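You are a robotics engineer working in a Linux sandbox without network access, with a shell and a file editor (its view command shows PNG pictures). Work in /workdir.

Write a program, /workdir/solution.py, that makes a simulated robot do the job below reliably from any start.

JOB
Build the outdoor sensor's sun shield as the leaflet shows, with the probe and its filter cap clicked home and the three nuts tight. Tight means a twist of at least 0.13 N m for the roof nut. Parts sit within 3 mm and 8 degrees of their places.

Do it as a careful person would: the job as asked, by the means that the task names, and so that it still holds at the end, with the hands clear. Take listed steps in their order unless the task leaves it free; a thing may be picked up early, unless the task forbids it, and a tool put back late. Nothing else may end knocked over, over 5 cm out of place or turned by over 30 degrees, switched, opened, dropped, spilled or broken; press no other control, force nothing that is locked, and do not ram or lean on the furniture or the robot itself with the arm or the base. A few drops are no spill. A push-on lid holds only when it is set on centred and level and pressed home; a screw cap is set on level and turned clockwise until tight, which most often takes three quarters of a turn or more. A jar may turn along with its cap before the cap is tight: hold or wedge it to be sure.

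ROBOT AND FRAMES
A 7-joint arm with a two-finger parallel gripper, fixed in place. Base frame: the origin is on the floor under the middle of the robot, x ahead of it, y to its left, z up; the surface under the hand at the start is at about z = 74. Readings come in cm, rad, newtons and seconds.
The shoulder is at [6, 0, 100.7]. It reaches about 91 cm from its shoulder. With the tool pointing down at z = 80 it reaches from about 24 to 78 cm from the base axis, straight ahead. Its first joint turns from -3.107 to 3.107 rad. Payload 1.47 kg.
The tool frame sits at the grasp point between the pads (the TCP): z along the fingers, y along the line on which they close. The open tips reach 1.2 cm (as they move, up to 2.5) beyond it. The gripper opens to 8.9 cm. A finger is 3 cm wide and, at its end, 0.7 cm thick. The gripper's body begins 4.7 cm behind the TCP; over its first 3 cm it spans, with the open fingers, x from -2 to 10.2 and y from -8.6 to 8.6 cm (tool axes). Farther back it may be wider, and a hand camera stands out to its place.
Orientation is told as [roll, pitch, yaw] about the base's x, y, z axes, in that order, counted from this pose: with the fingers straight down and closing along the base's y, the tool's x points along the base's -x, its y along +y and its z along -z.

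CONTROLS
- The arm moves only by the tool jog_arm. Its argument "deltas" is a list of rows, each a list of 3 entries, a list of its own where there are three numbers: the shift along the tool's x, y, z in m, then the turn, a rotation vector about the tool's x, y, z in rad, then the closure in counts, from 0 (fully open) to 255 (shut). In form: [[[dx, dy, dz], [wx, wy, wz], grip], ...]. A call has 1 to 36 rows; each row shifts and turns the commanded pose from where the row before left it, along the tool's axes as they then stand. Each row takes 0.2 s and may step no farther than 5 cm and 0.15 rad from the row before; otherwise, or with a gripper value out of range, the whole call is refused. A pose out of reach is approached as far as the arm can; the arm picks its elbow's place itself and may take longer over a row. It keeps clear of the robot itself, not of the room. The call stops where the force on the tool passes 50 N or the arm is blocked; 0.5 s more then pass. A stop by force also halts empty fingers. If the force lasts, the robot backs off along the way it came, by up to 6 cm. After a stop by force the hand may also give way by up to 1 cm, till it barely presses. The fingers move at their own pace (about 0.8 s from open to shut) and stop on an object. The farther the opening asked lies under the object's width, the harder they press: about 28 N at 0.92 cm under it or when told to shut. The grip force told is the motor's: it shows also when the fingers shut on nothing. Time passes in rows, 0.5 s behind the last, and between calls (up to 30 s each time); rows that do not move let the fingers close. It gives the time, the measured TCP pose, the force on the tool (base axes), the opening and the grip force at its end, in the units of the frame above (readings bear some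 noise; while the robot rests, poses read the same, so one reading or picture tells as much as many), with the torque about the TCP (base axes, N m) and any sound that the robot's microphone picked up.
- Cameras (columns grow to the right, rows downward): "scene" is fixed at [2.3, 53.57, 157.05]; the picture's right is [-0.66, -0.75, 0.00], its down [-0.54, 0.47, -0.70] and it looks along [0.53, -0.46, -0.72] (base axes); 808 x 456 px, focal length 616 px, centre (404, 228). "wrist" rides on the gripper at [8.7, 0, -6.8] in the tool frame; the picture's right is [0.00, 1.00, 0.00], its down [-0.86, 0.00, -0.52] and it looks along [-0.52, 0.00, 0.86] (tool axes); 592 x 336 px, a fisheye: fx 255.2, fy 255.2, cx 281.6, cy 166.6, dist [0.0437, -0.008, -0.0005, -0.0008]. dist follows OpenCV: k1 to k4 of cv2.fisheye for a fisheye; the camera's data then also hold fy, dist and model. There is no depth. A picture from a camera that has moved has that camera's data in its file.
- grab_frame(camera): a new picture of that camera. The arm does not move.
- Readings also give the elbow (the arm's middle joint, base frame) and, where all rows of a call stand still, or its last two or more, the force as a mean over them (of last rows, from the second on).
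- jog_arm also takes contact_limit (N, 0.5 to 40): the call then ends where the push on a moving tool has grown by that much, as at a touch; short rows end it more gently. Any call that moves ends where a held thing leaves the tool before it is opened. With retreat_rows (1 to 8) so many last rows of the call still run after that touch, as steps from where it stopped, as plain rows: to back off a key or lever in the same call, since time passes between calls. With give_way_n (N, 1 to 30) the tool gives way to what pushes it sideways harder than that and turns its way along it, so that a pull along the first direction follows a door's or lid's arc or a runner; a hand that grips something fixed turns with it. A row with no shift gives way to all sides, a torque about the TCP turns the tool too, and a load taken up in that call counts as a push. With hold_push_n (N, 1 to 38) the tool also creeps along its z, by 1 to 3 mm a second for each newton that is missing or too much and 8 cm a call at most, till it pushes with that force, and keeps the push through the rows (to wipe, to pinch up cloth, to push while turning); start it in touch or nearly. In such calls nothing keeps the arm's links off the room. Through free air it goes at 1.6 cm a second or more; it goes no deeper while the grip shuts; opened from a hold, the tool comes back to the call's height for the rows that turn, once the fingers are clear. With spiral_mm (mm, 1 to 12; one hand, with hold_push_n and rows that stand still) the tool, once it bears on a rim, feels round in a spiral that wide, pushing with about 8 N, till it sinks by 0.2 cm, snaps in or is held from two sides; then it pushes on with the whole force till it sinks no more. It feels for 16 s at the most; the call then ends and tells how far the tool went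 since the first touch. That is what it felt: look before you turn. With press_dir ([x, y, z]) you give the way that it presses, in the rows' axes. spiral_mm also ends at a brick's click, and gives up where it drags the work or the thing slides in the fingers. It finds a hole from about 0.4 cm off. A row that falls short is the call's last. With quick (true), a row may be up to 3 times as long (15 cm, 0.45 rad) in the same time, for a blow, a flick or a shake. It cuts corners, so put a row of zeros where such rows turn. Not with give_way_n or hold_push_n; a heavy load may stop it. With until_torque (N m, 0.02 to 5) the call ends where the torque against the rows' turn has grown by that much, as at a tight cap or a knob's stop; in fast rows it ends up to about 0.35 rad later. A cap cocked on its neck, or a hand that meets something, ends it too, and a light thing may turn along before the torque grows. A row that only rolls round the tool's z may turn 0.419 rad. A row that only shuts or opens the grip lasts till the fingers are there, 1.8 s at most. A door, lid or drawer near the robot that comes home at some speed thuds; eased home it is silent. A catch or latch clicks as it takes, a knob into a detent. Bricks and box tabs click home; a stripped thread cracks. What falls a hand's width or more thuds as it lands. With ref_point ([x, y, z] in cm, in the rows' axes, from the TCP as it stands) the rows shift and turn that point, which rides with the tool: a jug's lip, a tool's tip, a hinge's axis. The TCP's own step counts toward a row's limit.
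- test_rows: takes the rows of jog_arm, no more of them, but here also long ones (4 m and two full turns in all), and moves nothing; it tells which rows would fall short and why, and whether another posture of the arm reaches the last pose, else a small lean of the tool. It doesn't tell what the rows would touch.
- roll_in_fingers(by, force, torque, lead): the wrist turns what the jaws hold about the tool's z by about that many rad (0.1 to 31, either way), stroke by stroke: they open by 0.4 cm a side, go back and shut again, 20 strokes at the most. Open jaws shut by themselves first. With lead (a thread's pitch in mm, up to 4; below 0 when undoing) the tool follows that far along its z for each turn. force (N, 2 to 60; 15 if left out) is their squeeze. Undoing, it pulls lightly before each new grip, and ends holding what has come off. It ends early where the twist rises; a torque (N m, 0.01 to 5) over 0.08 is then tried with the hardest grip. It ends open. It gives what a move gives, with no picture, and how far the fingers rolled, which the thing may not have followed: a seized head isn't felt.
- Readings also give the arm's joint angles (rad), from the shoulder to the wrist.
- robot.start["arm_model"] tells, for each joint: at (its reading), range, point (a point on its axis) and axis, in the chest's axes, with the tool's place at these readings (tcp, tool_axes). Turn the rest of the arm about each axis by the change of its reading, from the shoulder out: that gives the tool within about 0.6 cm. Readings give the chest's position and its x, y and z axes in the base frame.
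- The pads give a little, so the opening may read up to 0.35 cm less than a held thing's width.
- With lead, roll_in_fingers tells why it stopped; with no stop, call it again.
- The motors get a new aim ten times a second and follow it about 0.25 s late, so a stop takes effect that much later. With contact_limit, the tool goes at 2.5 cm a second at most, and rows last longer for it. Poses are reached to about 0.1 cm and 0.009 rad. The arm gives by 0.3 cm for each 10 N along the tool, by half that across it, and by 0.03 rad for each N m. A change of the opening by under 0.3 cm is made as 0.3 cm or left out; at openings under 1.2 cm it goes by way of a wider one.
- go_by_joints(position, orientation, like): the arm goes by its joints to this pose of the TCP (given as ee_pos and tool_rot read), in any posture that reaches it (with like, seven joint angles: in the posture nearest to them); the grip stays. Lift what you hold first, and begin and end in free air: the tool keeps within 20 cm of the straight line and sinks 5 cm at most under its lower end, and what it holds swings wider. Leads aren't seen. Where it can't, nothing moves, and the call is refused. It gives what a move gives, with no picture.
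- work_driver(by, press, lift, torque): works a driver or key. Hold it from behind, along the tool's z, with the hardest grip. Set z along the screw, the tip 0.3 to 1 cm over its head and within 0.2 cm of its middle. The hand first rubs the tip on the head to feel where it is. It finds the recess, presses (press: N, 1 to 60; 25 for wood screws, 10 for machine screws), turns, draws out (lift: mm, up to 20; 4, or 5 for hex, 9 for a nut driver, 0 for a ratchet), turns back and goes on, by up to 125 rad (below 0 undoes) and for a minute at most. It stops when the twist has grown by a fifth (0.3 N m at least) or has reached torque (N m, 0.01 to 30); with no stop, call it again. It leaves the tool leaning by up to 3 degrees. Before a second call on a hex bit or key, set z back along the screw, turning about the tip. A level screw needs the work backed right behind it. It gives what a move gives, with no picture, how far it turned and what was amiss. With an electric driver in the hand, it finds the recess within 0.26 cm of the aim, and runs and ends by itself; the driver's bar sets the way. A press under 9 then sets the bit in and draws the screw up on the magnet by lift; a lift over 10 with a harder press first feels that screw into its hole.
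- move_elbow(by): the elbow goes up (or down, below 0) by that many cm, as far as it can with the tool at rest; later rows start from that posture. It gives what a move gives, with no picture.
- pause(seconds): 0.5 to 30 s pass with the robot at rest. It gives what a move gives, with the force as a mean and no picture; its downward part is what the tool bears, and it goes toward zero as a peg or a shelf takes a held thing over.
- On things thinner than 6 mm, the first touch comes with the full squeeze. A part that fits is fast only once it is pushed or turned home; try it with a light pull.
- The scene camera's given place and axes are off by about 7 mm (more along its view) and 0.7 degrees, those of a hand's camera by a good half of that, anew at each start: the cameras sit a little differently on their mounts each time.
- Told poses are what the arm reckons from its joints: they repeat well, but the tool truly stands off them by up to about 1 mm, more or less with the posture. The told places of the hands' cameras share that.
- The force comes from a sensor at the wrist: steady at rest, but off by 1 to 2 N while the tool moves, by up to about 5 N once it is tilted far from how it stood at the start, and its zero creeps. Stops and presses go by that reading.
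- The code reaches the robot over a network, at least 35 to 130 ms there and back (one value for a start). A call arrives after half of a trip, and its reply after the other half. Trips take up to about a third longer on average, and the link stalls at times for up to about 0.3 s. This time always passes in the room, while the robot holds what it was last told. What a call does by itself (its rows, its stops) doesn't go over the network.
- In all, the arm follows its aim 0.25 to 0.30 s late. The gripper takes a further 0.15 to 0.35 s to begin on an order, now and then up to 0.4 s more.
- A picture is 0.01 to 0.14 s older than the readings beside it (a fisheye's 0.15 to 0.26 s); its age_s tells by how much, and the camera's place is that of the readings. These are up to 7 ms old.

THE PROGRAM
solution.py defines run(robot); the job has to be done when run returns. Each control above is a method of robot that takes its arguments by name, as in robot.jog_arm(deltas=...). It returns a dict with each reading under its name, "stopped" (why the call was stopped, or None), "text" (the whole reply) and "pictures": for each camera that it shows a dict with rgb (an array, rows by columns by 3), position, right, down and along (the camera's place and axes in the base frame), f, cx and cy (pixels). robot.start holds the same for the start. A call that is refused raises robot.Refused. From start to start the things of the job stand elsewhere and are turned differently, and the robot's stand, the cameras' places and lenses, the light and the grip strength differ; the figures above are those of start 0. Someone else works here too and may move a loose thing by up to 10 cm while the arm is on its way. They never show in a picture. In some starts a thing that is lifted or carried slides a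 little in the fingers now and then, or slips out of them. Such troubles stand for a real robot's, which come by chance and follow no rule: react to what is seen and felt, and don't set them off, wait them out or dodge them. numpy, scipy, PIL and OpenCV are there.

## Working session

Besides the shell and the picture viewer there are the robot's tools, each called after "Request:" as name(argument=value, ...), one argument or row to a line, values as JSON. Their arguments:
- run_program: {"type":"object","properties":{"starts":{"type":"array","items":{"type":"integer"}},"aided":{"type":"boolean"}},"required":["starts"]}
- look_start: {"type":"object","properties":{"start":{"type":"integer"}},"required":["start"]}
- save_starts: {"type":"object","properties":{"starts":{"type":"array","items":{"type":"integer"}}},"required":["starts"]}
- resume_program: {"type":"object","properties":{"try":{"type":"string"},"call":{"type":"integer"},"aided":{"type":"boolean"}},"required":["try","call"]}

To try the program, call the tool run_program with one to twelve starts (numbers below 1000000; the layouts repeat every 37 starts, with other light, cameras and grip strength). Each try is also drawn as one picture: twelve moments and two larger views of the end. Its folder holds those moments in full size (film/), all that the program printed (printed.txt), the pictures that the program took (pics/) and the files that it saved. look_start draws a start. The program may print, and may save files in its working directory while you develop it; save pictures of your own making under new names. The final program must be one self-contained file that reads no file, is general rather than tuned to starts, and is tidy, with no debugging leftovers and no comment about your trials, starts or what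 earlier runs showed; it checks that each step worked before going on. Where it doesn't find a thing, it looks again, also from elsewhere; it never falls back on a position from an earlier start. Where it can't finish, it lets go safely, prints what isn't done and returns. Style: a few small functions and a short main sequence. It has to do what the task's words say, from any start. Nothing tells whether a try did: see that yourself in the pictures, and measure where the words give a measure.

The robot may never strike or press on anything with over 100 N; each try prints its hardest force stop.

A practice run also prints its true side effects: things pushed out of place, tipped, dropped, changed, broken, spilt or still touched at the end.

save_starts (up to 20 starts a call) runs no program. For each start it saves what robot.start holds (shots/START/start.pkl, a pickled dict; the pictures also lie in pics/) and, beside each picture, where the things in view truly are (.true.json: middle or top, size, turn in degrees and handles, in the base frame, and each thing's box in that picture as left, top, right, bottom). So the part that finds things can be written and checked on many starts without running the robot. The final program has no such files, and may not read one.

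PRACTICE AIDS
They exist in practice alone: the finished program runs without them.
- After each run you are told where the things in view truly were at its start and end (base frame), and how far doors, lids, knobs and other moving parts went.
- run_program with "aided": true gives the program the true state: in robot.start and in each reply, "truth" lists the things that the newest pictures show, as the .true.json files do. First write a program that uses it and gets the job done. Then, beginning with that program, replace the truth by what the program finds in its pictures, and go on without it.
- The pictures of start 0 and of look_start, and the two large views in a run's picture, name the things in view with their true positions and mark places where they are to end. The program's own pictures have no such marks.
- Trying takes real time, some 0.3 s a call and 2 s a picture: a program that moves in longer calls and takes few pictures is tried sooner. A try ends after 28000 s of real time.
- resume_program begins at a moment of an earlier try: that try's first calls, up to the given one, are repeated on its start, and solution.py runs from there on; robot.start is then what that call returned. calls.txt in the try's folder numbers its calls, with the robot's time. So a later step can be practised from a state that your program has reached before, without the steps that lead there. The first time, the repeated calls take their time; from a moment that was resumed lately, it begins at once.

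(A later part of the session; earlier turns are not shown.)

```bash
cd /workdir; cat src/c_find.py
```

```text
# ---------------------------------------------------------------- finding things

def play(across, up, tilt, yaw):
    """Spreads of a pose for fit(): cm across and up, degrees of tilt and yaw."""
    return np.array([across, across, up, tilt * DEG, tilt * DEG, yaw * DEG]) + 1e-5


def level_grid(centre, span, cell):
    steps = np.arange(-round(span / cell), round(span / cell) + 1) * cell
    return centre + np.stack(np.meshgrid(steps, steps, [0.0]), -1)[:, :, 0]


def circle(radius, height, count=24):
    return radius * toward(np.linspace(0, 2 * np.pi, count, endpoint=False)) + (0, 0, height)


def apart(first, second):
    return norm(np.subtract(first, second)[..., :2], axis=-1)


def paint(mask, outlines):
    for outline in outlines:
        cv2.fillConvexPoly(mask, cv2.convexHull(np.int32(np.round(outline * 8))), 1, shift=3)
    return mask


def slices(thing, shrink=0.0):
    """The thing as convex slices, each given by the points of its two circles."""
    for piece in thing.pieces:
        heights = np.clip(piece.heights, piece.heights[0] + shrink, piece.heights[-1] - shrink)
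        circles = [carry(thing.pose, piece.at + circle(*place)) for place in zip(piece.radii - shrink, heights)]
        yield from (np.vstack(circles[k:k + 2]) for k in np.flatnonzero(np.diff(heights)))


def open_pixels(view, things):
    """1 where the picture shows neither these things, nor the fingers, nor the lens's rim."""
    outlines = [view.project(points) for thing in things for points in slices(thing)]
    mask = paint(np.zeros(view.rgb.shape[:2], np.uint8), outlines)
    if view.tool is not None:
        for low, high in hand_boxes(view.opening)[:-2]:
            paint(mask, [view.project(carry(view.tool, list(itertools.product(*np.linspace(low, high, 4).T))))])
        mask[norm(np.indices(mask.shape)[::-1].T - view.centre, axis=-1).T > 280] = 1
    mask[[0, -1]] = mask[:, [0, -1]] = 1
    return np.float32(1 - cv2.dilate(mask, np.ones((5, 5))))


@functools.lru_cache(8)
def tints(view):
    """Per pixel, from -1 (no) to 1 (yes): whether it is board green, orange or ochre, black, or blue."""
    smooth = cv2.GaussianBlur(view.rgb, (0, 0), 0.7)
    red, green, blue = np.moveaxis(smooth, -1, 0)
    greenness, warmth = (green - red) / (green + red + 10), (red - blue) / (red + blue + 20)
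    blueness = np.minimum((blue - green) / (blue + green + 20) - 0.14, greenness) / 0.06
    board = np.minimum((greenness - 0.13) / 0.05, -blueness)
    balanced = smooth / (np.median(smooth[board > 1], 0) if np.any(board > 1) else np.float32([52, 88, 83]))
    shade = balanced[..., 1]
    redder, bluer = ((balanced[..., k] - shade) / (shade + 0.05) for k in (0, 2))
    grey = np.minimum((redder + bluer) / 2 - 0.06, bluer - 0.03) / 0.04
    black = np.min([np.maximum(grey, (0.25 - shade) / 0.1), (1.4 - shade) / 0.2, (0.15 - warmth) / 0.08], 0)
    signs = dict(board=board, warm=(warmth - 0.22) / 0.1, black=np.maximum(black, blueness), blue=blueness)
    return {name: np.clip(sign, -1, 1) for name, sign in signs.items()}


def filling(view, part):
    """How well the picture shows a small part's colour where the part is expected, from -1 to 1."""
    mask = paint(np.zeros(view.rgb.shape[:2], np.float32), map(view.project, slices(part, 0.1))) * open_pixels(view, [])
    return np.sum(mask * tints(view)['warm' if part.kind in ('cap', 'sleeve') else 'black']) / (mask.sum() + 1)


def laid_flat(views, images, grid):
    return [sample(image, view.project(grid)) for view, image in zip(views, images)]


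def shade_of(view, thing, radius, height, rank):
    return np.percentile(sample(view.rgb, view.project(carry(thing.pose, circle(radius, height))))[..., 0], rank)


def nearest_view(views, point):
    return max(views, key=lambda view: view.sees(point + 4 * toward(THIRDS)).sum() - norm(view.eye - point) / 100)


def find_board(views, around):
    """The green board's frame, x pointing away from the robot, and its half sizes."""
    grid = level_grid((*around[:2], BOARD), 66, 0.15)
    votes = sum(sample(tints(view)['board'] * open_pixels(view, []), view.project(grid))
                / norm(grid - view.eye, axis=-1) ** 4 for view in views)
    green = cv2.morphologyEx(np.uint8(votes > 0), cv2.MORPH_OPEN, np.ones((9, 9)))
    count, labels, stats, _ = cv2.connectedComponentsWithStats(cv2.dilate(green, np.ones((15, 15))))
    if count < 2 or stats[1:, 4].max() < 25000:
        return None
    cells = grid[(labels == 1 + stats[1:, 4].argmax()) & (green > 0), :2]
    corners = cv2.boxPoints(cv2.minAreaRect(np.float32(cells)))
    depth, length = sorted([corners[1] - corners[0], corners[2] - corners[1]], key=norm)
    centre = corners.mean(0)
    frame = pose((*centre, BOARD), (0, 0, bearing(depth * np.sign(depth @ centre))))
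    return frame, np.array([norm(depth), norm(length)]) / 2 + 0.15


def find_circles(views, radius, centre, span, hidden=()):
    """(strength, middle) of the level circles of this radius around the centre, at its height."""
    cell, best = 0.25, 0
    grid, offsets = level_grid(centre, span + radius, cell), level_grid(0, radius + 1, cell)
    band = np.exp(-((norm(offsets, axis=-1) - radius) / 0.25) ** 2)
    double = 2 * np.arctan2(offsets[..., 1], offsets[..., 0])
    for view in views:
        flat, seen = laid_flat([view] * 2, (view.rgb, open_pixels(view, hidden)), grid)
        slopes = (cv2.Scharr(flat, -1, 1, 0) + 1j * cv2.Scharr(flat, -1, 0, 1)) / 32
        edges = (slopes ** 2).sum(-1) / ((np.abs(slopes) ** 2).sum(-1) + 12 ** 2) * seen
        best = np.maximum(best, (cv2.filter2D(edges.real, -1, band * np.cos(double))
                                 + cv2.filter2D(edges.imag, -1, band * np.sin(double))) / band.sum())
    peaks = (best > 0.3) & (best == cv2.dilate(best, np.ones((21, 21)))) & (apart(grid, centre) < span)
    return sorted(zip(best[peaks], grid[peaks]), key=lambda found: -found[0])


def find_turn(views, thing, blockers=None):
    """The turn about its axis that brings a disc's holes, or the foot's rods, onto those in the pictures."""
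    options = [Thing(thing.kind, thing.pose @ spin(angle)) for angle in np.arange(-60, 60, 2) * DEG]
    best = max(options, key=lambda option: agreement(views, option, blockers, option.pieces[1:]))
    return best.pose @ inv(thing.pose)


def fit_disc(view, disc, up, blockers):
    """Fits a disc whose height may be off by so much; gives how well the picture shows it, and the disc."""
    fit([view], [([disc], play(0.5, up, 3, 0))], blockers, (4, 3, 2))
    disc.pose = find_turn([view], disc) @ disc.pose
    fit([view], [([disc], play(0.2, up, 3, 5))], blockers, (2, 1.5))
    is_open = shade_of(view, disc, 1.4, 2.4, 25) < 0.75 * shade_of(view, disc, 4.6, 1.0, 50)
    return agreement([view], disc, blockers) * (disc.kind == 'roof' or is_open == (disc.kind == 'ring')), disc


def discs_at(view, kinds, middle, bench):
    """(share, disc) for what may show as a circle around the middle: a disc that lies flat, or one propped up."""
    def start(kind, height, slant):
        on_sight = view.eye + (middle - view.eye) * (height + 0.2 - view.eye[2]) / (middle[2] - view.eye[2])
        return Thing(kind, pose(on_sight - (0, 0, 0.2), slant))

    fits = [fit_disc(view, start(kind, bench.surface(middle), np.zeros(3)), 0.02, bench.built) for kind in kinds]
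    for kind in kinds if max(share for share, _ in fits) < 0.6 else ():
        options = [start(kind, BOARD + 1.0, slant) for slant in (np.zeros(3), *circle(0.3, 0, 6))]
        for disc in options:
            fit([view], [([disc], play(0.5, 0.8, 8, 0))], bench.built, (12, 9, 7, 5, 3, 2))
        disc = max(options, key=lambda option: agreement([view], option, bench.built))
        share, disc = fit_disc(view, disc, 0.4, bench.built)
        fits.append((share - 0.1, disc))
    return fits


def find_discs(views, centre, span, bench):
    """The loose rings, the shut louvre and the roof around the centre."""
    circles, fits, discs = [], [], []
    for kinds, level in itertools.product((('ring', 'shut louvre'), ('roof',)), (BOARD, TABLE, BOARD + 1.3)):
        found = find_circles(views, SHAPES[kinds[0]][0].radii[0], (*centre[:2], level + 0.2), span, bench.built)
        circles += [(strength + 0.1 * (level == BOARD), middle, kinds) for strength, middle in found]
    for _, middle, kinds in sorted(circles, key=lambda option: -option[0]):
        settled = bench.built + [disc for share, disc in fits if share > 0.55]
        if bench.beyond(middle) < 1 and all(apart(other.middle, middle) > 4 for other in settled):
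            fits += discs_at(nearest_view(views, middle), kinds, middle, bench)
    for share, disc in sorted(fits, key=lambda found: -found[0]):
        if share > 0.3 and all(apart(other.middle, disc.middle) > 4 for other in discs + bench.built):
            discs.append(disc); note('disc', disc.kind, share, disc.middle)
    return discs


def rim_of(disc):
    rim = Thing(disc.kind, pose((*disc.middle[:2], BOARD)))
    rim.pieces = [Piece([(disc.radius, disc.pieces[0].heights[0])])]
    return rim


def fit_stack(views, built, motion, blockers=()):
    """Fits the foot and its top part, trying around this motion; gives how well they are seen, and the motion."""
    fits = []
    for shift in (np.zeros(3), *circle(0.25, 0, 6)):
        stack = [Thing(thing.kind, pose(shift) @ motion @ thing.pose) for thing in built]
        shown = stack[:1] + [thing for thing in stack[1:] if thing.kind in DISCS or len(stack) < 4][-1:]
        others = [thing for thing in (*stack, *blockers) if thing not in shown]
        fit(views, [(shown, play(0.3, 0.06, 0.1, 2))], others, (4, 3, 2, 1.5, 1.5))
        shares = [agreement(views, thing, shown + others) for thing in shown if thing.kind in DISCS]
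        fits.append((np.mean(shares) - 0.08 * norm(shift), stack[0].pose @ inv(built[0].pose)))
    return max(fits, key=lambda found: found[0])


def find_foot(views, built, span):
    """Moves the foot, with all that is built on it, to where the pictures show it; tells whether they do."""
    foot, top, options = built[0], [thing for thing in built if thing.kind in DISCS][-1], []
    radius, height = (4.59, 1.78) if top is foot else (top.pieces[0].radii[0], 0.2)
    centre = carry(top.pose, (0, 0, height))
    for _, middle in find_circles(views, radius, centre, span)[:3]:
        for start in level_grid(middle - centre, 0.7 * (top is not foot), 0.7).reshape(-1, 3):
            disc = Thing(top.kind, pose(start) @ top.pose)
            disc.pieces = disc.pieces[:1]
            fit(views, [([disc], play(0.5, 0, 0, 0))], (), (5, 4, 3, 2))
            options.append((agreement(views, disc, []), disc.pose @ inv(top.pose)))
    share, motion = max(options, key=lambda option: option[0], default=(0, None))
    if share > 0.25:
        stack = [Thing(thing.kind, motion @ thing.pose) for thing in built]
        turned = find_turn(views, stack[0], [thing for thing in stack if thing.kind in DISCS][1:][-1:]) @ motion
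        fits = [fit_stack(views, built, start) for start in (motion, turned)]
        share, motion = fits[int(fits[1][0] > fits[0][0] + 0.03)]
    if share > 0.25:
        move(built, motion)
    return share > 0.25


def resting(kind, place, tilt, heading=0.0):
    """A small part at rest with its middle over the place: upright (tilt 0), lying, or upside down."""
    part = Thing(kind, pose(place, (0, 0, heading)) @ pose(turn=(0, tilt, 0)) @ pose(-SHAPES[kind][0].middle))
    part.pose = raised(part.pose, part.radius if part.lying else part.height / 2)
    part.either_way = kind in ('sleeve', 'cap')
    if kind == 'probe' and not part.lying:
        part.pose, part.pieces = raised(part.pose, 0.2), part.pieces + SHAPES['holder']
    return part


def best_match(views, signs, options, spot):
    """Shifts each option over the flattened pictures; gives score, fill and the option that best covers its tint."""
    cell, best = 0.1, (0, 0, None)
    span, leeway = (7, 3) if options[0].kind == 'probe' else (3.5, 1.2)
    sheets, shifts = laid_flat(views, signs, level_grid(spot, span + leeway, cell)), level_grid(0, leeway, cell)
    for thing in options:
        scores, area, parts = 0, 1, list(slices(thing, 0.08))
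        for view, sheet in zip(views, sheets):
            shadows = [view.eye + (points - view.eye) * (spot[2] - view.eye[2]) / (points[:, 2:] - view.eye[2])
                       for points in parts]
            mask = paint(np.zeros((2 * round(span / cell) + 1,) * 2, np.float32),
                         [(shadow - spot + span)[:, :2] / cell for shadow in shadows])
            scores = scores + cv2.matchTemplate(sheet, mask, cv2.TM_CCORR)
            area = area + cv2.matchTemplate(np.abs(sheet), mask, cv2.TM_CCORR)
        top = np.unravel_index(scores.argmax(), scores.shape)
        if scores[top] > best[0]:
            best, thing.pose = (scores[top], scores[top] / area[top], thing), pose(shifts[top]) @ thing.pose
    return best


def kinds_at(view, tint, spot):
    """The kinds of small part that the colours around the spot allow."""
    pixels = view.project(level_grid(spot, 1.0 if tint == 'warm' else 5.5, 0.1))
    if tint == 'black':
        near_blue = np.sum(sample(tints(view)['blue'], pixels) > 0) > 20
        return ['probe'] * int(near_blue) + ['nut']
    weights = np.maximum(sample(tints(view)['warm'], pixels).ravel(), 1e-6)
    red, green, blue = np.average(sample(view.rgb, pixels).reshape(-1, 3), 0, weights)
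    return ['sleeve' if red - green > 0.52 * (red - blue) else 'cap']


def attitudes(kind):
    """The tilts at which a small part can rest, each with the headings at which it looks different."""
    headings = np.arange(0, 180 if kind in ('cap', 'sleeve') else 360, 15) * DEG
    return [(0, [0]), (np.pi / 2, headings)] + [(np.pi, [0])] * (kind == 'nut')


def identify(views, signs, kinds, spot, ground):
    """The small part, of one of these kinds, whose shape and edges best suit the pictures of the spot, or None."""
    found = []
    for floor, kind in itertools.product(set(ground.surface(level_grid(spot, 1.2, 1.2)).ravel()), kinds):
        for tilt, headings in attitudes(kind):
            options = [resting(kind, (*spot[:2], floor), tilt, heading) for heading in headings]
            score, fill, part = best_match(views, signs, options, spot)
            if fill > 0.4 and ground.surface(part.middle) == floor and ground.has_room(part):
                fit(views, [([part], play(0.15, 0.02, 0.1, 5 * part.lying))], ground.built, (3, 2, 1.5))
                found.append((score, agreement(views, part, ground.built), part))
    top = max((score for score, _, _ in found), default=1)
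    return max(found, key=lambda match: match[0] / top + match[1], default=[None])[-1]


def find_small(views, centre, span, ground, known):
    """The probe, the cap, the sleeves and the nuts around the centre, on the bench or on the deck."""
    grid, things = level_grid((*centre[:2], ground.frame[2, 3] + 0.3), span, 0.2), []
    inside = (apart(grid, centre) < span) & (ground.beyond(grid) < 0)
    for tint in ('warm', 'black'):
        hidden = ground.built + (known + things) * (tint == 'black')
        signs = [tints(view)[tint] * open_pixels(view, hidden) for view in views]
        votes = cv2.GaussianBlur(sum(laid_flat(views, signs, grid)), (0, 0), 1.5) * inside
        for _ in range(16):
            if votes.max() < 0.3:
                break
            spot = grid[np.unravel_index(votes.argmax(), votes.shape)]
            votes[apart(grid, spot) < 1] = 0
            part = identify(views, signs, kinds_at(nearest_view(views, spot), tint, spot), spot, ground)
            if part:
                things.append(part)
                signs = [sign * open_pixels(view, [part]) for view, sign in zip(views, signs)]
                votes = np.minimum(votes, cv2.GaussianBlur(sum(laid_flat(views, signs, grid)), (0, 0), 1.5))
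    return things


def find_pegs(views, bench):
    """The empty pegs, which show as dark dots on the board."""
    grid, dark, seen = level_grid((*bench.frame[:2, 3], BOARD + 0.3), 45, 0.15), 0, 1
    for view in views:
        green, clear = laid_flat([view] * 2, (view.rgb[..., 1], open_pixels(view, bench.things)), grid)
        green = cv2.GaussianBlur(green, (0, 0), 1) + 1
        around = cv2.morphologyEx(green, cv2.MORPH_CLOSE, np.ones((9, 9)))
        dark, seen = dark + clear * (1 - green / around), seen + clear
    dark = dark / seen * np.all(np.abs(carry(inv(bench.frame), grid)[..., :2]) < bench.half - 2, -1)
    spots = grid[(dark > 0.18) & (dark == cv2.dilate(dark, np.ones((15, 15))))]
    return [Thing('peg', pose((*spot[:2], BOARD))) for spot in spots
            if all(apart(spot, thing.middle) > thing.radius + 1 for thing in bench.things)]


def find_mouth(view, cap):
    """Makes the cap's mouth its lower end, if the picture shows which end that is."""
    facing = unit(view.eye - cap.middle) @ cap.axis
    inner, outer = (carry(cap.pose, np.vstack([circle(radius, cap.height * (facing > 0)) for radius in radii]))
                    for radii in ((0.15, 0.3, 0.45), (0.6, 0.7)))
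    red = cv2.GaussianBlur(view.rgb[..., 0], (0, 0), 1)
    middle, rim = (sample(red, view.project(points)) for points in (inner, outer))
    shade = np.percentile(middle, 15) / (np.percentile(rim, 85) + 1)
    note('mouth', facing, shade)
    if abs(facing) > 0.65 and not 0.38 < shade < 0.52 and view.sees(inner[:48], owner=cap).all():
        cap.point_along((view.eye - cap.middle) * (-1 if shade < 0.45 else 1))
```

```bash
cd /workdir; cat src/d_arm.py src/e_bench.py
```

```text
# ---------------------------------------------------------------- the arm

def hand(heading, lean=0.0):
    """The tool's attitude: fingers down, camera toward heading; lean lifts the camera's side."""
    return spin(heading) @ pose(turn=(0, -lean, 0)) @ np.diag([1.0, -1, -1, 1])


def heading_of(tool):
    return bearing(tool[:3, 1]) + np.pi / 2


class Arm:
    """The robot's controls in terms of poses.

    aim is the commanded pose and pose the measured one; held is the part in the fingers, with
    its pose in the tool frame; load is the force and the torque on the tool.
    """

    def __init__(self, robot):
        self.robot, self.mount, self.closure, self.held, self.clicks = robot, np.zeros(6), 0, None, 0
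        model, chest = robot.start['arm_model'], robot.start['chest position']
        self.zero, self.limits = np.array(model['at']), np.array(model['range'])
        self.points, self.axes = np.add(model['point'], chest), unit(np.array(model['axis']))
        self.end = pose(np.add(model['tcp'], chest))
        self.end[:3, :3] = Rotation.from_matrix(np.transpose(model['tool_axes'])).as_matrix()
        self.read(robot.start)

    def read(self, reply, aim=None):
        """Takes in a reply and tells whether the call ran to its end."""
        self.reply, self.joints, self.opening = reply, np.array(reply['joint angles']), reply['width']
        self.load = np.r_[reply['ft_force'], reply['moment']]
        self.clicks += 'snap' in str(reply.get('heard'))
        self.pose = pose(reply['ee_pos'], Rotation.from_euler('xyz', reply['tool_rot']).as_rotvec()) @ hand(np.pi)
        whole = not reply['stopped'] and not any(name.startswith('out of reach') for name in reply)
        self.aim = aim if whole and aim is not None else self.pose
        if self.held and self.opening < 0.4:
            self.held = None
            raise Retry('it slipped out of the fingers')
        return whole

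    def chain(self, joints):
        """The tool's pose and each joint's point and axis at these joint angles."""
        frame, points, axes = np.eye(4), [], []
        for point, axis, angle in zip(self.points, self.axes, joints - self.zero):
            points.append(carry(frame, point)), axes.append(frame[:3, :3] @ axis)
            step = pose(point, axis * angle)
            step[:3, 3] -= step[:3, :3] @ point
            frame = frame @ step
        return frame @ self.end, np.array(points), np.array(axes)

    def descend(self, goal, joints, limits, ease):
        """Joint angles for the goal, sought from these on within the limits, or None; ease pulls them toward zero."""
        for count in range(45):
            tool, points, axes = self.chain(joints)
            error = np.r_[(goal - tool)[:3, 3] / 30, turn_of(goal @ inv(tool))]
            slopes = np.vstack([np.cross(axes, tool[:3, 3] - points).T / 30, axes.T])
            undo = slopes.T @ inv(slopes @ slopes.T + 1e-3 * np.eye(6))
            step = undo @ error - (np.eye(7) - undo @ slopes) @ (joints * ease) * (count < 30)
            joints = np.clip(joints + step / max(1, np.abs(step).max() / 0.5), *limits.T)
            if np.abs(step).max() < 1e-3 and norm(error) < 2e-3:
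                break
        return joints if norm(error) < 3e-3 else None

    def solve(self, goal, seed=None):
        """Joint angles for the goal, or None: near the seed, else with the elbow up and the wrist not turned over."""
        if norm(goal[:3, 3] - 24.7 * goal[:3, 2] - self.points[1]) > 73:
            return None
        if seed is not None:
            return self.descend(goal, seed, self.limits + (0.05, -0.05), 0)
        swing, found = bearing(goal[:3, 3] - 20 * goal[:3, 2] - self.points[0]), []
        limits, twist = self.limits + (0.15, -0.15), np.array([0, 0, 0.3, 0, 0.1, 0, 0])
        limits[3, 0], limits[4], limits[6] = 0.4, (-1.7, 1.7), (-9, 9)
        for wrist in ((0, 0.8), (0, -0.6), (1.5, 0.8), (-1.5, 0.8)):
            joints = self.descend(goal, np.array([swing, 0.2, 0, 1.9, *wrist, 0]), limits, twist)
            if joints is not None and abs(wrap(joints[6])) < self.limits[6, 1] - 0.27:
                found.append(np.r_[joints[:6], wrap(joints[6])])
                if np.abs(found[-1]) @ twist < 0.2:
                    break
        return min(found, key=lambda joints: np.abs(joints) @ twist, default=None)

    def follow(self, path, **stops):
        """Moves the tool through these poses, one a row, and tells whether it got to the last."""
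        steps = [inv(start) @ end for start, end in zip([self.aim, *path], path)]
        rows = [[(step[:3, 3] / 100).tolist(), turn_of(step).tolist(), self.closure] for step in steps]
        return all(self.read(self.robot.jog_arm(deltas=rows[k:k + 36], **stops), path[:k + 36][-1])
                   for k in range(0, len(rows), 36))

    def sweep(self, start, end, count):
        """The tool's poses while the joints turn evenly from start to end."""
        return [self.chain(joints)[0] for joints in np.linspace(start, end, count)]

    def swing(self, goal, joints):
        """Goes to the goal by turning all joints evenly: a wide arc in halves and, where that is refused, by rows."""
        start, halfway, end = self.sweep(self.joints, joints, 3)
        if norm((halfway - (start + end) / 2)[:3, 3]) > 15:
            return self.swing(halfway, (self.joints + joints) / 2) and self.swing(goal, joints)
        angles = Rotation.from_rotvec(turn_of(goal @ hand(np.pi).T)).as_euler('xyz')
        try:
            return self.read(self.robot.go_by_joints(position=goal[:3, 3].tolist(), orientation=angles.tolist(),
                                                     like=joints.tolist()), goal)
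        except self.robot.Refused:
            steps = [inv(start) @ end for start, end in itertools.pairwise(self.sweep(self.joints, joints, 21))]
            count = int(20 * max(max(norm(step[:3, 3]) / 3, norm(turn_of(step)) / 0.11) for step in steps)) + 2
            return self.follow(self.sweep(self.joints, joints, count)[1:] + [goal])

    def slide(self, goal, step=2.0, **stops):
        """Moves the tool along a straight line, step cm a row, and tells whether it got there."""
        shift, turn = (goal - self.aim)[:3, 3], turn_of(inv(self.aim) @ goal)
        shares = np.linspace(0, 1, int(max(norm(shift) / step, norm(turn) / 0.14)) + 2)[1:]
        return self.follow([pose(shift * share) @ self.aim @ pose(turn=turn * share) for share in shares], **stops)

    def rise(self, by, step=2.0, **stops):
        return self.slide(raised(self.aim, by), step, **stops)

    def is_over(self, tool):
        return norm(turn_of(inv(self.pose) @ tool)) < 0.15 and apart(self.pose[:3, 3], tool[:3, 3]) < 0.7

    def creep(self, goal):
        """Comes down on the goal in short moves, each making good what the one before fell short; ends at a touch."""
        rest = self.load[:3]
        for left in (0.5, 0.2, 0, 0, 0):
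            if left or apart(goal[:3, 3], self.pose[:3, 3]) > 0.025 or abs(goal[2, 3] - self.pose[2, 3]) > 0.1:
                free = self.slide(raised(goal, left) @ inv(self.pose) @ self.aim, 0.3, contact_limit=5)
                if not free or norm(self.load[:3] - rest) > 3.5:
                    break
        return norm((goal - self.pose)[:3, 3]) < 0.25

    def press(self, force, depth):
        """Presses straight down, harder and harder, until it clicks or has the force or the depth; then eases off."""
        rest, clicks, start, slack = self.load[2], self.clicks, self.pose, self.aim
        while self.clicks == clicks and self.load[2] - rest < force and start[2, 3] - self.pose[2, 3] < depth:
            plumb = raised(start, self.pose[2, 3] - start[2, 3] - 0.22)
            if not self.slide(plumb @ inv(self.pose) @ self.aim, 0.1):
                break
        self.slide(raised(slack, self.pose[2, 3] - start[2, 3]), 0.3)
        for _ in range(3):
            if abs(self.load[2] - rest) > 2.5:
                self.rise((self.load[2] - rest) / 28, 0.3)

    def let_down(self, floor, step):
        """Lowers the tool to this height, yielding to what pushes it aside or twists it; tells whether it got there."""
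        rest, touched = self.load, False
        for _ in range(14):
            push, left = self.load - rest, self.pose[2, 3] - floor
            if left < 0.15 or push[2] > 8:
                break
            if touched or norm(push[:3]) > 2:
                aside = 0.05 * unit(push[:2]) * (norm(push[:2]) > 0.7)
                twist = 0.008 * np.sign(push[5]) * (abs(push[5]) > 0.04)
                self.slide(pose((*aside, -0.18)) @ about(self.aim[:3, 3], (0, 0, twist)) @ self.aim, 0.1)
                touched = False
            else:
                touched = not self.rise(-left, step, contact_limit=5)
        return self.pose[2, 3] - floor < 0.25

    def grip(self, opening):
        self.closure, self.held = int(np.clip(round(255 * (1 - opening / 8.89)), 0, 255)), None
        self.rise(0)

    def look(self):
        picture = self.robot.grab_frame(camera='wrist')['pictures']['wrist']
        return View(picture, self.mount, self.pose, self.opening)


# ---------------------------------------------------------------- the bench and the ways over it

class Deck:
    """The top of the stack as a ground of its own: the shut louvre may catch a sleeve that falls, the roof a nut."""

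    def __init__(self, built):
        disc = [thing for thing in built if thing.kind in DISCS][-1]
        self.catches, self.piece = {'shut louvre': 'sleeve', 'roof': 'nut'}.get(disc.kind), disc.pieces[0]
        self.frame, self.built = raised(disc.pose, self.piece.heights[1] + 0.1), built[built.index(disc) + 1:]

    def surface(self, points):
        boss = apart(points, self.frame[:3, 3]) < self.piece.radii[-1]
        return self.frame[2, 3] + boss * (self.piece.heights[-1] - self.piece.heights[1])

    def beyond(self, points):
        return apart(points, self.frame[:3, 3]) - self.piece.radii[1]

    def has_room(self, part):
        return part.kind == self.catches and all(apart(part.middle, other.middle) > 1 for other in self.built)


class Bench:
    """What is known of the table: the board, the loose parts, the pegs and the holder that are fixed to it,
    the foot with what is built on it, and the poses at which a grasp failed."""

    def __init__(self, frame, half):
        self.frame, self.half = frame, half
        self.loose, self.fixed, self.built, self.failed = [], [], [], []

    @property
    def things(self):
        return self.loose + self.fixed + self.built

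    def surface(self, points):
        return np.where(np.all(np.abs(carry(inv(self.frame), points)[..., :2]) < self.half, -1), BOARD, TABLE)

    def beyond(self, points):
        """How far the points lie outside the work area: the board and the table beside and before it."""
        x, y, _ = np.moveaxis(carry(inv(self.frame), points), -1, 0)
        return np.max([x - self.half[0] + 0.5, np.abs(y) - self.half[1] - 4, -x - self.half[0] - 20], 0)

    def has_room(self, part):
        return apart(part.middle, self.built[0].middle) > self.built[0].radius + 0.4

    def headroom(self, points):
        """The least height of the points over the ground, which is taken to rise behind and beside the board."""
        x, y, _ = carry(inv(self.frame), points).T
        bank = np.maximum(1.8 * (x - self.half[0] - 2), np.minimum(2 * (np.abs(y) - self.half[1] - 4), 13))
        return np.min(points[:, 2] - np.maximum(self.surface(points), TABLE + bank))

    def rim_near(self, point):
        near = np.clip(carry(inv(self.frame), point)[:2] + np.arange(-6, 6, 0.3)[:, None], -self.half, self.half)
        sides = [np.where(np.arange(2) == k, side * self.half, near) for k in range(2) for side in (-1, 1)]
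        return carry(self.frame, np.pad(np.vstack(sides), ((0, 0), (0, 1)), constant_values=-0.1))

    def gaps(self, tool, opening, held=None, skip=None):
        """The hand's room, with a held part, to the ground, the board's rim and things; none under the roof."""
        boxes = hand_boxes(opening)
        corners = carry(tool, [corner for box in boxes for corner in itertools.product(*box.T)])
        corners[32:, 2] -= 0.7
        rooms = [self.headroom(np.vstack([corners, carry(tool, held.skin())]) if held else corners)]
        skins = [thing.skin() for thing in self.things if thing is not skip and apart(thing.middle, tool[:3, 3]) < 28]
        skins += [carry(roof.pose, circle(roof.radius, -drop, 48))
                  for roof in self.built if roof.kind == 'roof' for drop in range(1, 12, 2)]
        for points in (self.rim_near(tool[:3, 3]), np.vstack(skins + [np.zeros((1, 3))])):
            local = carry(inv(tool), points)[:, None]
            rooms.append(norm(np.maximum(np.maximum(boxes[:, 0] - local, local - boxes[:, 1]), 0), axis=-1).min())
            if held:
                solid = Piece([(held.radius, 0), (held.radius, held.height)])
                rooms[-1] = min(rooms[-1], solid.gap(carry(inv(tool @ held.pose), points)).min())
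        return rooms

    def crowding(self, tool, opening, skip=None):
        """A cost that grows as the hand comes near things; infinite where it would touch."""
        ground, rim, things = self.gaps(tool, opening, skip=skip)
        return 0.15 / rim + 0.6 / things if ground > 0.08 and rim > 0.15 and things > 0.2 else np.inf

    def wrist_is_clear(self, points):
        """Whether the wrist, given the joints' points, keeps off the table and the things on it."""
        links = np.linspace(points[3], points[4], 6)[3:]
        skins = np.vstack([thing.skin() for thing in self.things] + [np.zeros((1, 3))])
        return links[:, 2].min() > BOARD + 5.5 and norm(skins[:, None] - links, axis=-1).min() > 6

    def hides(self, point, eye):
        """Whether the foot, with what is built on it, stands between the point and the eye."""
        sight = np.linspace(point, eye, 30)[2:]
        return any(np.any((apart(sight, foot.middle) < 6.5) & (sight[:, 2] < BOARD + ROD_TOP))
                   for foot in self.built[:1] if apart(point, foot.middle) > 6)

    def free_spots(self, near, radius):
        """Places on the board, within easy reach, that have room for a part of this radius; the best first."""
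        spots = carry(self.frame, level_grid(0, 40, 2)).reshape(-1, 3)
        spots = spots[np.all(np.abs(carry(inv(self.frame), spots)[:, :2]) < self.half - max(radius, 4.5) - 1, -1)]
        room = np.min([apart(spots, thing.middle) - thing.radius - 3 * (thing.kind == 'foot')
                       for thing in self.things], 0) - radius
        cost = apart(spots, near) / 12 - np.minimum(room, 3 if radius > 3 else 7) + np.maximum(apart(spots, 0) - 66, 0)
        cost[room < 0.8] = np.inf
        while cost.min() < np.inf:
            yield spots[cost.argmin()]
            cost[apart(spots, spots[cost.argmin()]) < 6] = np.inf

    def see_board(self, views):
        self.frame, self.half = find_board(views, self.frame[:3, 3]) or (self.frame, self.half)

    def take_stock(self, views, centre, span):
        """Replaces what was known around the centre by what the views show there."""
        seen = [thing for thing in self.loose if apart(thing.middle, centre) < span - 1
                and any(view.sees(thing.middle[None], self.built)[0] for view in views)]
        kept = [thing for thing in self.loose if thing not in seen]
        found = find_discs(views, centre, span, self)
        found += find_small(views, centre, span, self, kept + self.fixed + found)
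        self.loose = found + [thing for thing in kept
                              if all(apart(thing.middle, new.middle) > max(thing.radius, new.radius) for new in found)]
        deck = Deck(self.built)
        if deck.catches and sum(thing.kind == deck.catches for thing in self.things) < 3:
            self.loose += find_small(views, deck.frame[:3, 3], 5, deck, [])


class Pilot:
    """Brings the hand over the bench without touching anything."""

    def __init__(self, arm, bench):
        self.arm, self.bench = arm, bench

    def reachable(self, options, lift=4):
        """Yields, cheapest first, those (cost, tool pose, ...) options that the arm can take up and leave upward."""
        for option in sorted((option for option in options if option[0] < np.inf), key=lambda option: option[0]):
            joints = self.arm.solve(option[1])
            if (joints is not None and self.bench.wrist_is_clear(self.arm.chain(joints)[1])
                    and self.arm.solve(raised(option[1], lift), joints) is not None):
                yield option

    def room(self, tool):
        return min(self.bench.gaps(tool, self.arm.opening, self.arm.held))

    def swing_is_clear(self, start, end, margin):
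        chains = map(self.arm.chain, np.linspace(start, end, 3 + int(np.abs(end - start).max() / 0.06)))
        return all(self.room(tool) > margin and self.bench.wrist_is_clear(points) for tool, points, _ in chains)

    def lifted(self, tool, height):
        """The pose this high over the tool's. From close beside the stack the way slants out, from behind it round."""
        built, place, share = self.bench.built, tool[:3, 3], min(height / 10, 1)
        if len(built) > 3 and 6 < apart(place, built[0].middle) < 11 and place[2] < BOARD + 10:
            outward = bearing(place - built[0].middle)
            side = wrap(outward - bearing(built[0].middle))
            turn = about(built[0].middle, (0, 0, 0.85 * share * np.sign(side) * (abs(side) < 1)))
            tool = turn @ pose(3 * share * toward(outward)) @ tool
        return raised(tool, height)

    def places_over(self, tool, joints, margin):
        """(height, joint angles) of the poses over the tool's that have this much room."""
        for height in (0, 3, 6, 10, 15, 21, 27):
            joints = self.arm.solve(self.lifted(tool, height), joints)
            if joints is None:
                break
            if self.room(self.lifted(tool, height)) > margin:
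                yield height, joints

    def way_to(self, tool, above):
        """A clear way to so far above this pose: how far to rise, the joints to swing to, how far to come down.

        Where the wrist passes through its straight position the hand may stray, so it gets more room if it can.
        """
        arm, joints = self.arm, self.arm.solve(tool)
        for margin, stray in () if joints is None else ((4 if arm.held else 2, 7), (1.5, 2)):
            ways = itertools.product(self.places_over(arm.aim, arm.joints, margin),
                                     self.places_over(raised(tool, above), joints, margin))
            for (lift, start), (drop, end) in sorted(ways, key=lambda way: np.hypot(way[0][0], way[1][0])):
                if self.swing_is_clear(start, end, margin + stray * (start[5] * end[5] < 0.03)):
                    return lift, end, drop
        return None

    def travel(self, tool, above=0.0, detour=True):
        """Goes to so far above this pose, if need be by way of a place high up; tells whether it got there."""
        arm, goal, way = self.arm, raised(tool, above), self.way_to(tool, above)
        if way is None:
            heading = bearing(arm.pose[:3, 3]); note('detour', detour)
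            high = pose(min(apart(arm.pose[:3, 3], 0), 55) * toward(heading) + (0, 0, BOARD + 30)) @ hand(heading)
            return detour and self.travel(high, 0, False) and self.travel(tool, above, False)
        lift, joints, drop = way
        return ((not lift or arm.slide(self.lifted(arm.aim, lift))) and arm.swing(self.lifted(goal, drop), joints)
                and (not drop or arm.slide(goal, contact_limit=8)))

    def view_of(self, point, distance, heading, unlike=None):
        """Looks at the point from about this heading; from another side than the unlike view, if given."""
        options = []
        for turn, lean, far in itertools.product(np.arange(-150, 181, 30) * DEG, (0, 20, 40, 55), (1, 1.3, 1.7)):
            attitude = hand(heading + turn, lean * DEG)
            eye = point - carry(attitude, (-0.36, 0, 0.933)) * distance * far
            tool = pose(eye) @ attitude @ pose((-8.7, 0, 6.8))
            alike = 0 if unlike is None else max(0, 0.6 - norm(unit(eye - point) - unit(unlike.eye - point)))
            options.append((abs(turn) / 3 + lean / 40 + 2 * far + 2 * self.bench.hides(point, eye) + 5 * alike, tool))
        for tool in itertools.islice((tool for _, tool in self.reachable(options, 8) if self.room(tool) > 2.2), 4):
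            if self.travel(tool):
                break
        return self.arm.look()
```

```bash
cd /workdir; cat src/f_grasp.py
```

```text
# ---------------------------------------------------------------- ways to hold a part

Grasp = collections.namedtuple('Grasp', 'cost tool opening width detours')
HEADINGS = np.arange(0, 360, 15) * DEG
LAYING = ((0, 0), (0, 1.1), (0, -1.1), (15, -0.6), (22, -0.45), (30, -0.3), (45, 0), (58, 0.2))


def pinch(point, heading, lean, along, down, width):
    """The tool pose whose lowest pad corner lies along toward the heading and down below the point."""
    corner = np.array([-1.5 * np.sign(lean), 0, tip_reach(width)])
    return pose(point + along * toward(heading) - (0, 0, down)) @ hand(heading, lean * DEG) @ pose(-corner)


def disc_holds(disc):
    """Louvres by the collar, with the fingers clear of the holes, and the roof by its knob."""
    piece = disc.pieces[0]
    point, width = np.array([0, 0, piece.heights[-2] + 0.13]), 2 * piece.radii[-1]
    for heading in THIRDS + 60 * DEG:
        yield disc.pose @ pinch(point, heading, 0, 0 if disc.kind == 'roof' else -0.8, 0, width), width, 0
    outward = bearing(disc.middle) - bearing(disc.pose[:3, 0])
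    for turn, lean in itertools.product((0, -20, 20, -45, 45), (15, 25, 35, 45, 55)):
        along = np.tan(lean * DEG) * 0.3 - 0.3 / np.tan(lean * DEG)
        tool = pinch(point, outward + turn * DEG, lean, max(along, -0.6), 0, width)
        yield disc.pose @ tool, width, 1 + lean / 100 + abs(turn) / 300


def lying_holds(part):
    """Leaning toward the part's top, so that a quarter turn sets it upright; else from above, to lay it anew."""
    width, down, top = 2 * part.radius, part.radius - 0.15, bearing(part.axis)
    point = carry(part.pose, (0, 0, {'nut': 1.65, 'probe': 3.9}.get(part.kind, part.height / 2)))
    for heading in (top, top + np.pi)[:1 + part.either_way]:
        if part.kind == 'nut':
            yield pinch(point, heading, -30, 1.12, down, width), width, 1
        else:
            yield pinch(point, heading, -30, 0.58 * down, down, width), width, 0
    for heading, (lean, along) in itertools.product((top, top + np.pi), LAYING):
        detours = 2 + lean / 200 + abs(along) / 20
        yield pinch(point, heading, lean, along, down, width), width, detours
        yield pinch(part.middle, heading + np.pi / 2, lean, along, down, part.height), part.height, detours + 0.2


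def standing_holds(part):
    """From above, except what goes between the rods or has to be turned over: that from the side."""
    width, top, upright = 2 * part.radius, part.middle + (0, 0, part.height / 2), part.axis[2] > 0
    for heading in HEADINGS:
        if part.kind == 'probe':
            yield pinch(top, heading, 62, -0.55, 4.1, width), width, 0
            continue
        if part.kind == 'sleeve' or part.kind == 'nut' and upright:
            depths = (1.1, 0.6) if part.kind == 'sleeve' else (0.75,)
            for lean, aside, down in itertools.product((0, -12, -24), (0, 0.8, -0.8), depths):
                tool = pose(top - (0, 0, down)) @ hand(heading, lean * DEG) @ pose((aside, 0, -tip_reach(width)))
                yield tool, width, abs(lean) / 200 + abs(aside) / 15 + 0.2 * (depths[0] - down)
            continue
        yield pinch(top, heading, 0, 0, 0.75, width), width, 3
        if not upright:
            yield pinch(top, heading, 65, -0.1, part.height - 0.15, width), width, 2
        elif part.kind == 'cap':
            yield pinch(top, heading, 62, -0.55, part.height - 0.15, width), width, 0


def corner_holds(part, foot):
    """By the pads' inner corners, with the hand leaning away from the foot, to bring a part out from beside it."""
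    rims = np.vstack(list(slices(part)))
    for turn, lean, along in itertools.product(range(-45, 46, 15), (-9, -13, -18, -24), (1.5, 1.9, 2.2, 2.5, 2.8)):
        heading = bearing(part.middle - foot.middle) + turn * DEG
        width = np.ptp(rims @ toward(heading + np.pi / 2))
        tool = pinch(part.middle, heading, lean, along, part.middle[2] - rims[:, 2].min() - 0.12, width)
        x, y, z = carry(inv(tool), rims).T
        depths = np.minimum(x + 1.5, tip_reach(width) - z)
        bite = min(depths[side * y > np.max(side * y) - 0.04].max() for side in (-1, 1))
        if bite > -0.15:
            yield tool, width, 4 + 0.5 * np.exp(-bite / 0.25)


def grasps(bench, part, direct=False):
    """The ways to take the part. detours counts how often it has to be put down before it can be fitted."""
    holds = (disc_holds if part.kind in DISCS else lying_holds if part.lying else standing_holds)(part)
    if part.kind not in DISCS and 6 < apart(part.middle, bench.built[0].middle) < 10:
        holds = [*holds, *corner_holds(part, bench.built[0])]
    holds = [hold for hold in holds if not direct or hold[2] < 1]
    for (tool, width, detours), spare in itertools.product(holds, (1.6, 0.7)):
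        awkward = abs(wrap(heading_of(tool) - bearing(part.middle))) / 10 + 0.3 / spare
        failures = sum(norm((tool - failed)[:3] * (3, 3, 3, 1)) < 3 for failed in bench.failed)
        cost = 3 * detours + 2 * failures + awkward + bench.crowding(tool, width + spare, part)
        yield Grasp(cost, tool, width + spare, width, int(detours))


def upright_lean(held):
    """The lean of the hand at which the held part stands upright."""
    return np.arctan2(held.axis[0], -held.axis[2])


def as_gripped(part, tool):
    """The part in the tool frame, once the pads have centred and squared it."""
    held = Thing(part.kind, inv(tool) @ part.pose)
    if part.either_way:
        held.point_along((0, 0, -1))
    if part.kind not in DISCS and abs(held.axis[1]) < 0.7:
        held.pose = pose(held.middle) @ inv(hand(0, upright_lean(held))) @ pose(-held.pieces[0].middle)
    held.pose[1, 3] -= held.middle[1]
    return held


def settings(held, spot):
    """(cost, tool pose, the part at rest) for the ways to put the held part down on the spot."""
    across, upright = abs(held.axis[1]) > 0.7, upright_lean(held)
    turns = (0,) if held.kind in DISCS else (90, -90) if held.kind == 'probe' else (0, 90, -90)
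    for heading, lean in itertools.product(HEADINGS[::2], [0] if across else wrap(upright + np.array(turns) * DEG)):
        if -37 * DEG < lean < 67 * DEG:
            tool = hand(heading, lean)
            part = Thing(held.kind, tool @ held.pose)
            tool = pose(spot - (*part.middle[:2], part.skin()[:, 2].min() if part.lying else part.pose[2, 3])) @ tool
            pads = carry(tool, [(side, 0, tip_reach(2 * held.radius)) for side in (-1.5, 1.5)])
            fall = max(spot[2] + 0.1 - pads[:, 2].min(), 0)
            if fall < (1.3 if part.lying else 0.15):
                yield fall + abs(lean) / 10, raised(tool, fall), Thing(held.kind, tool @ held.pose)
```

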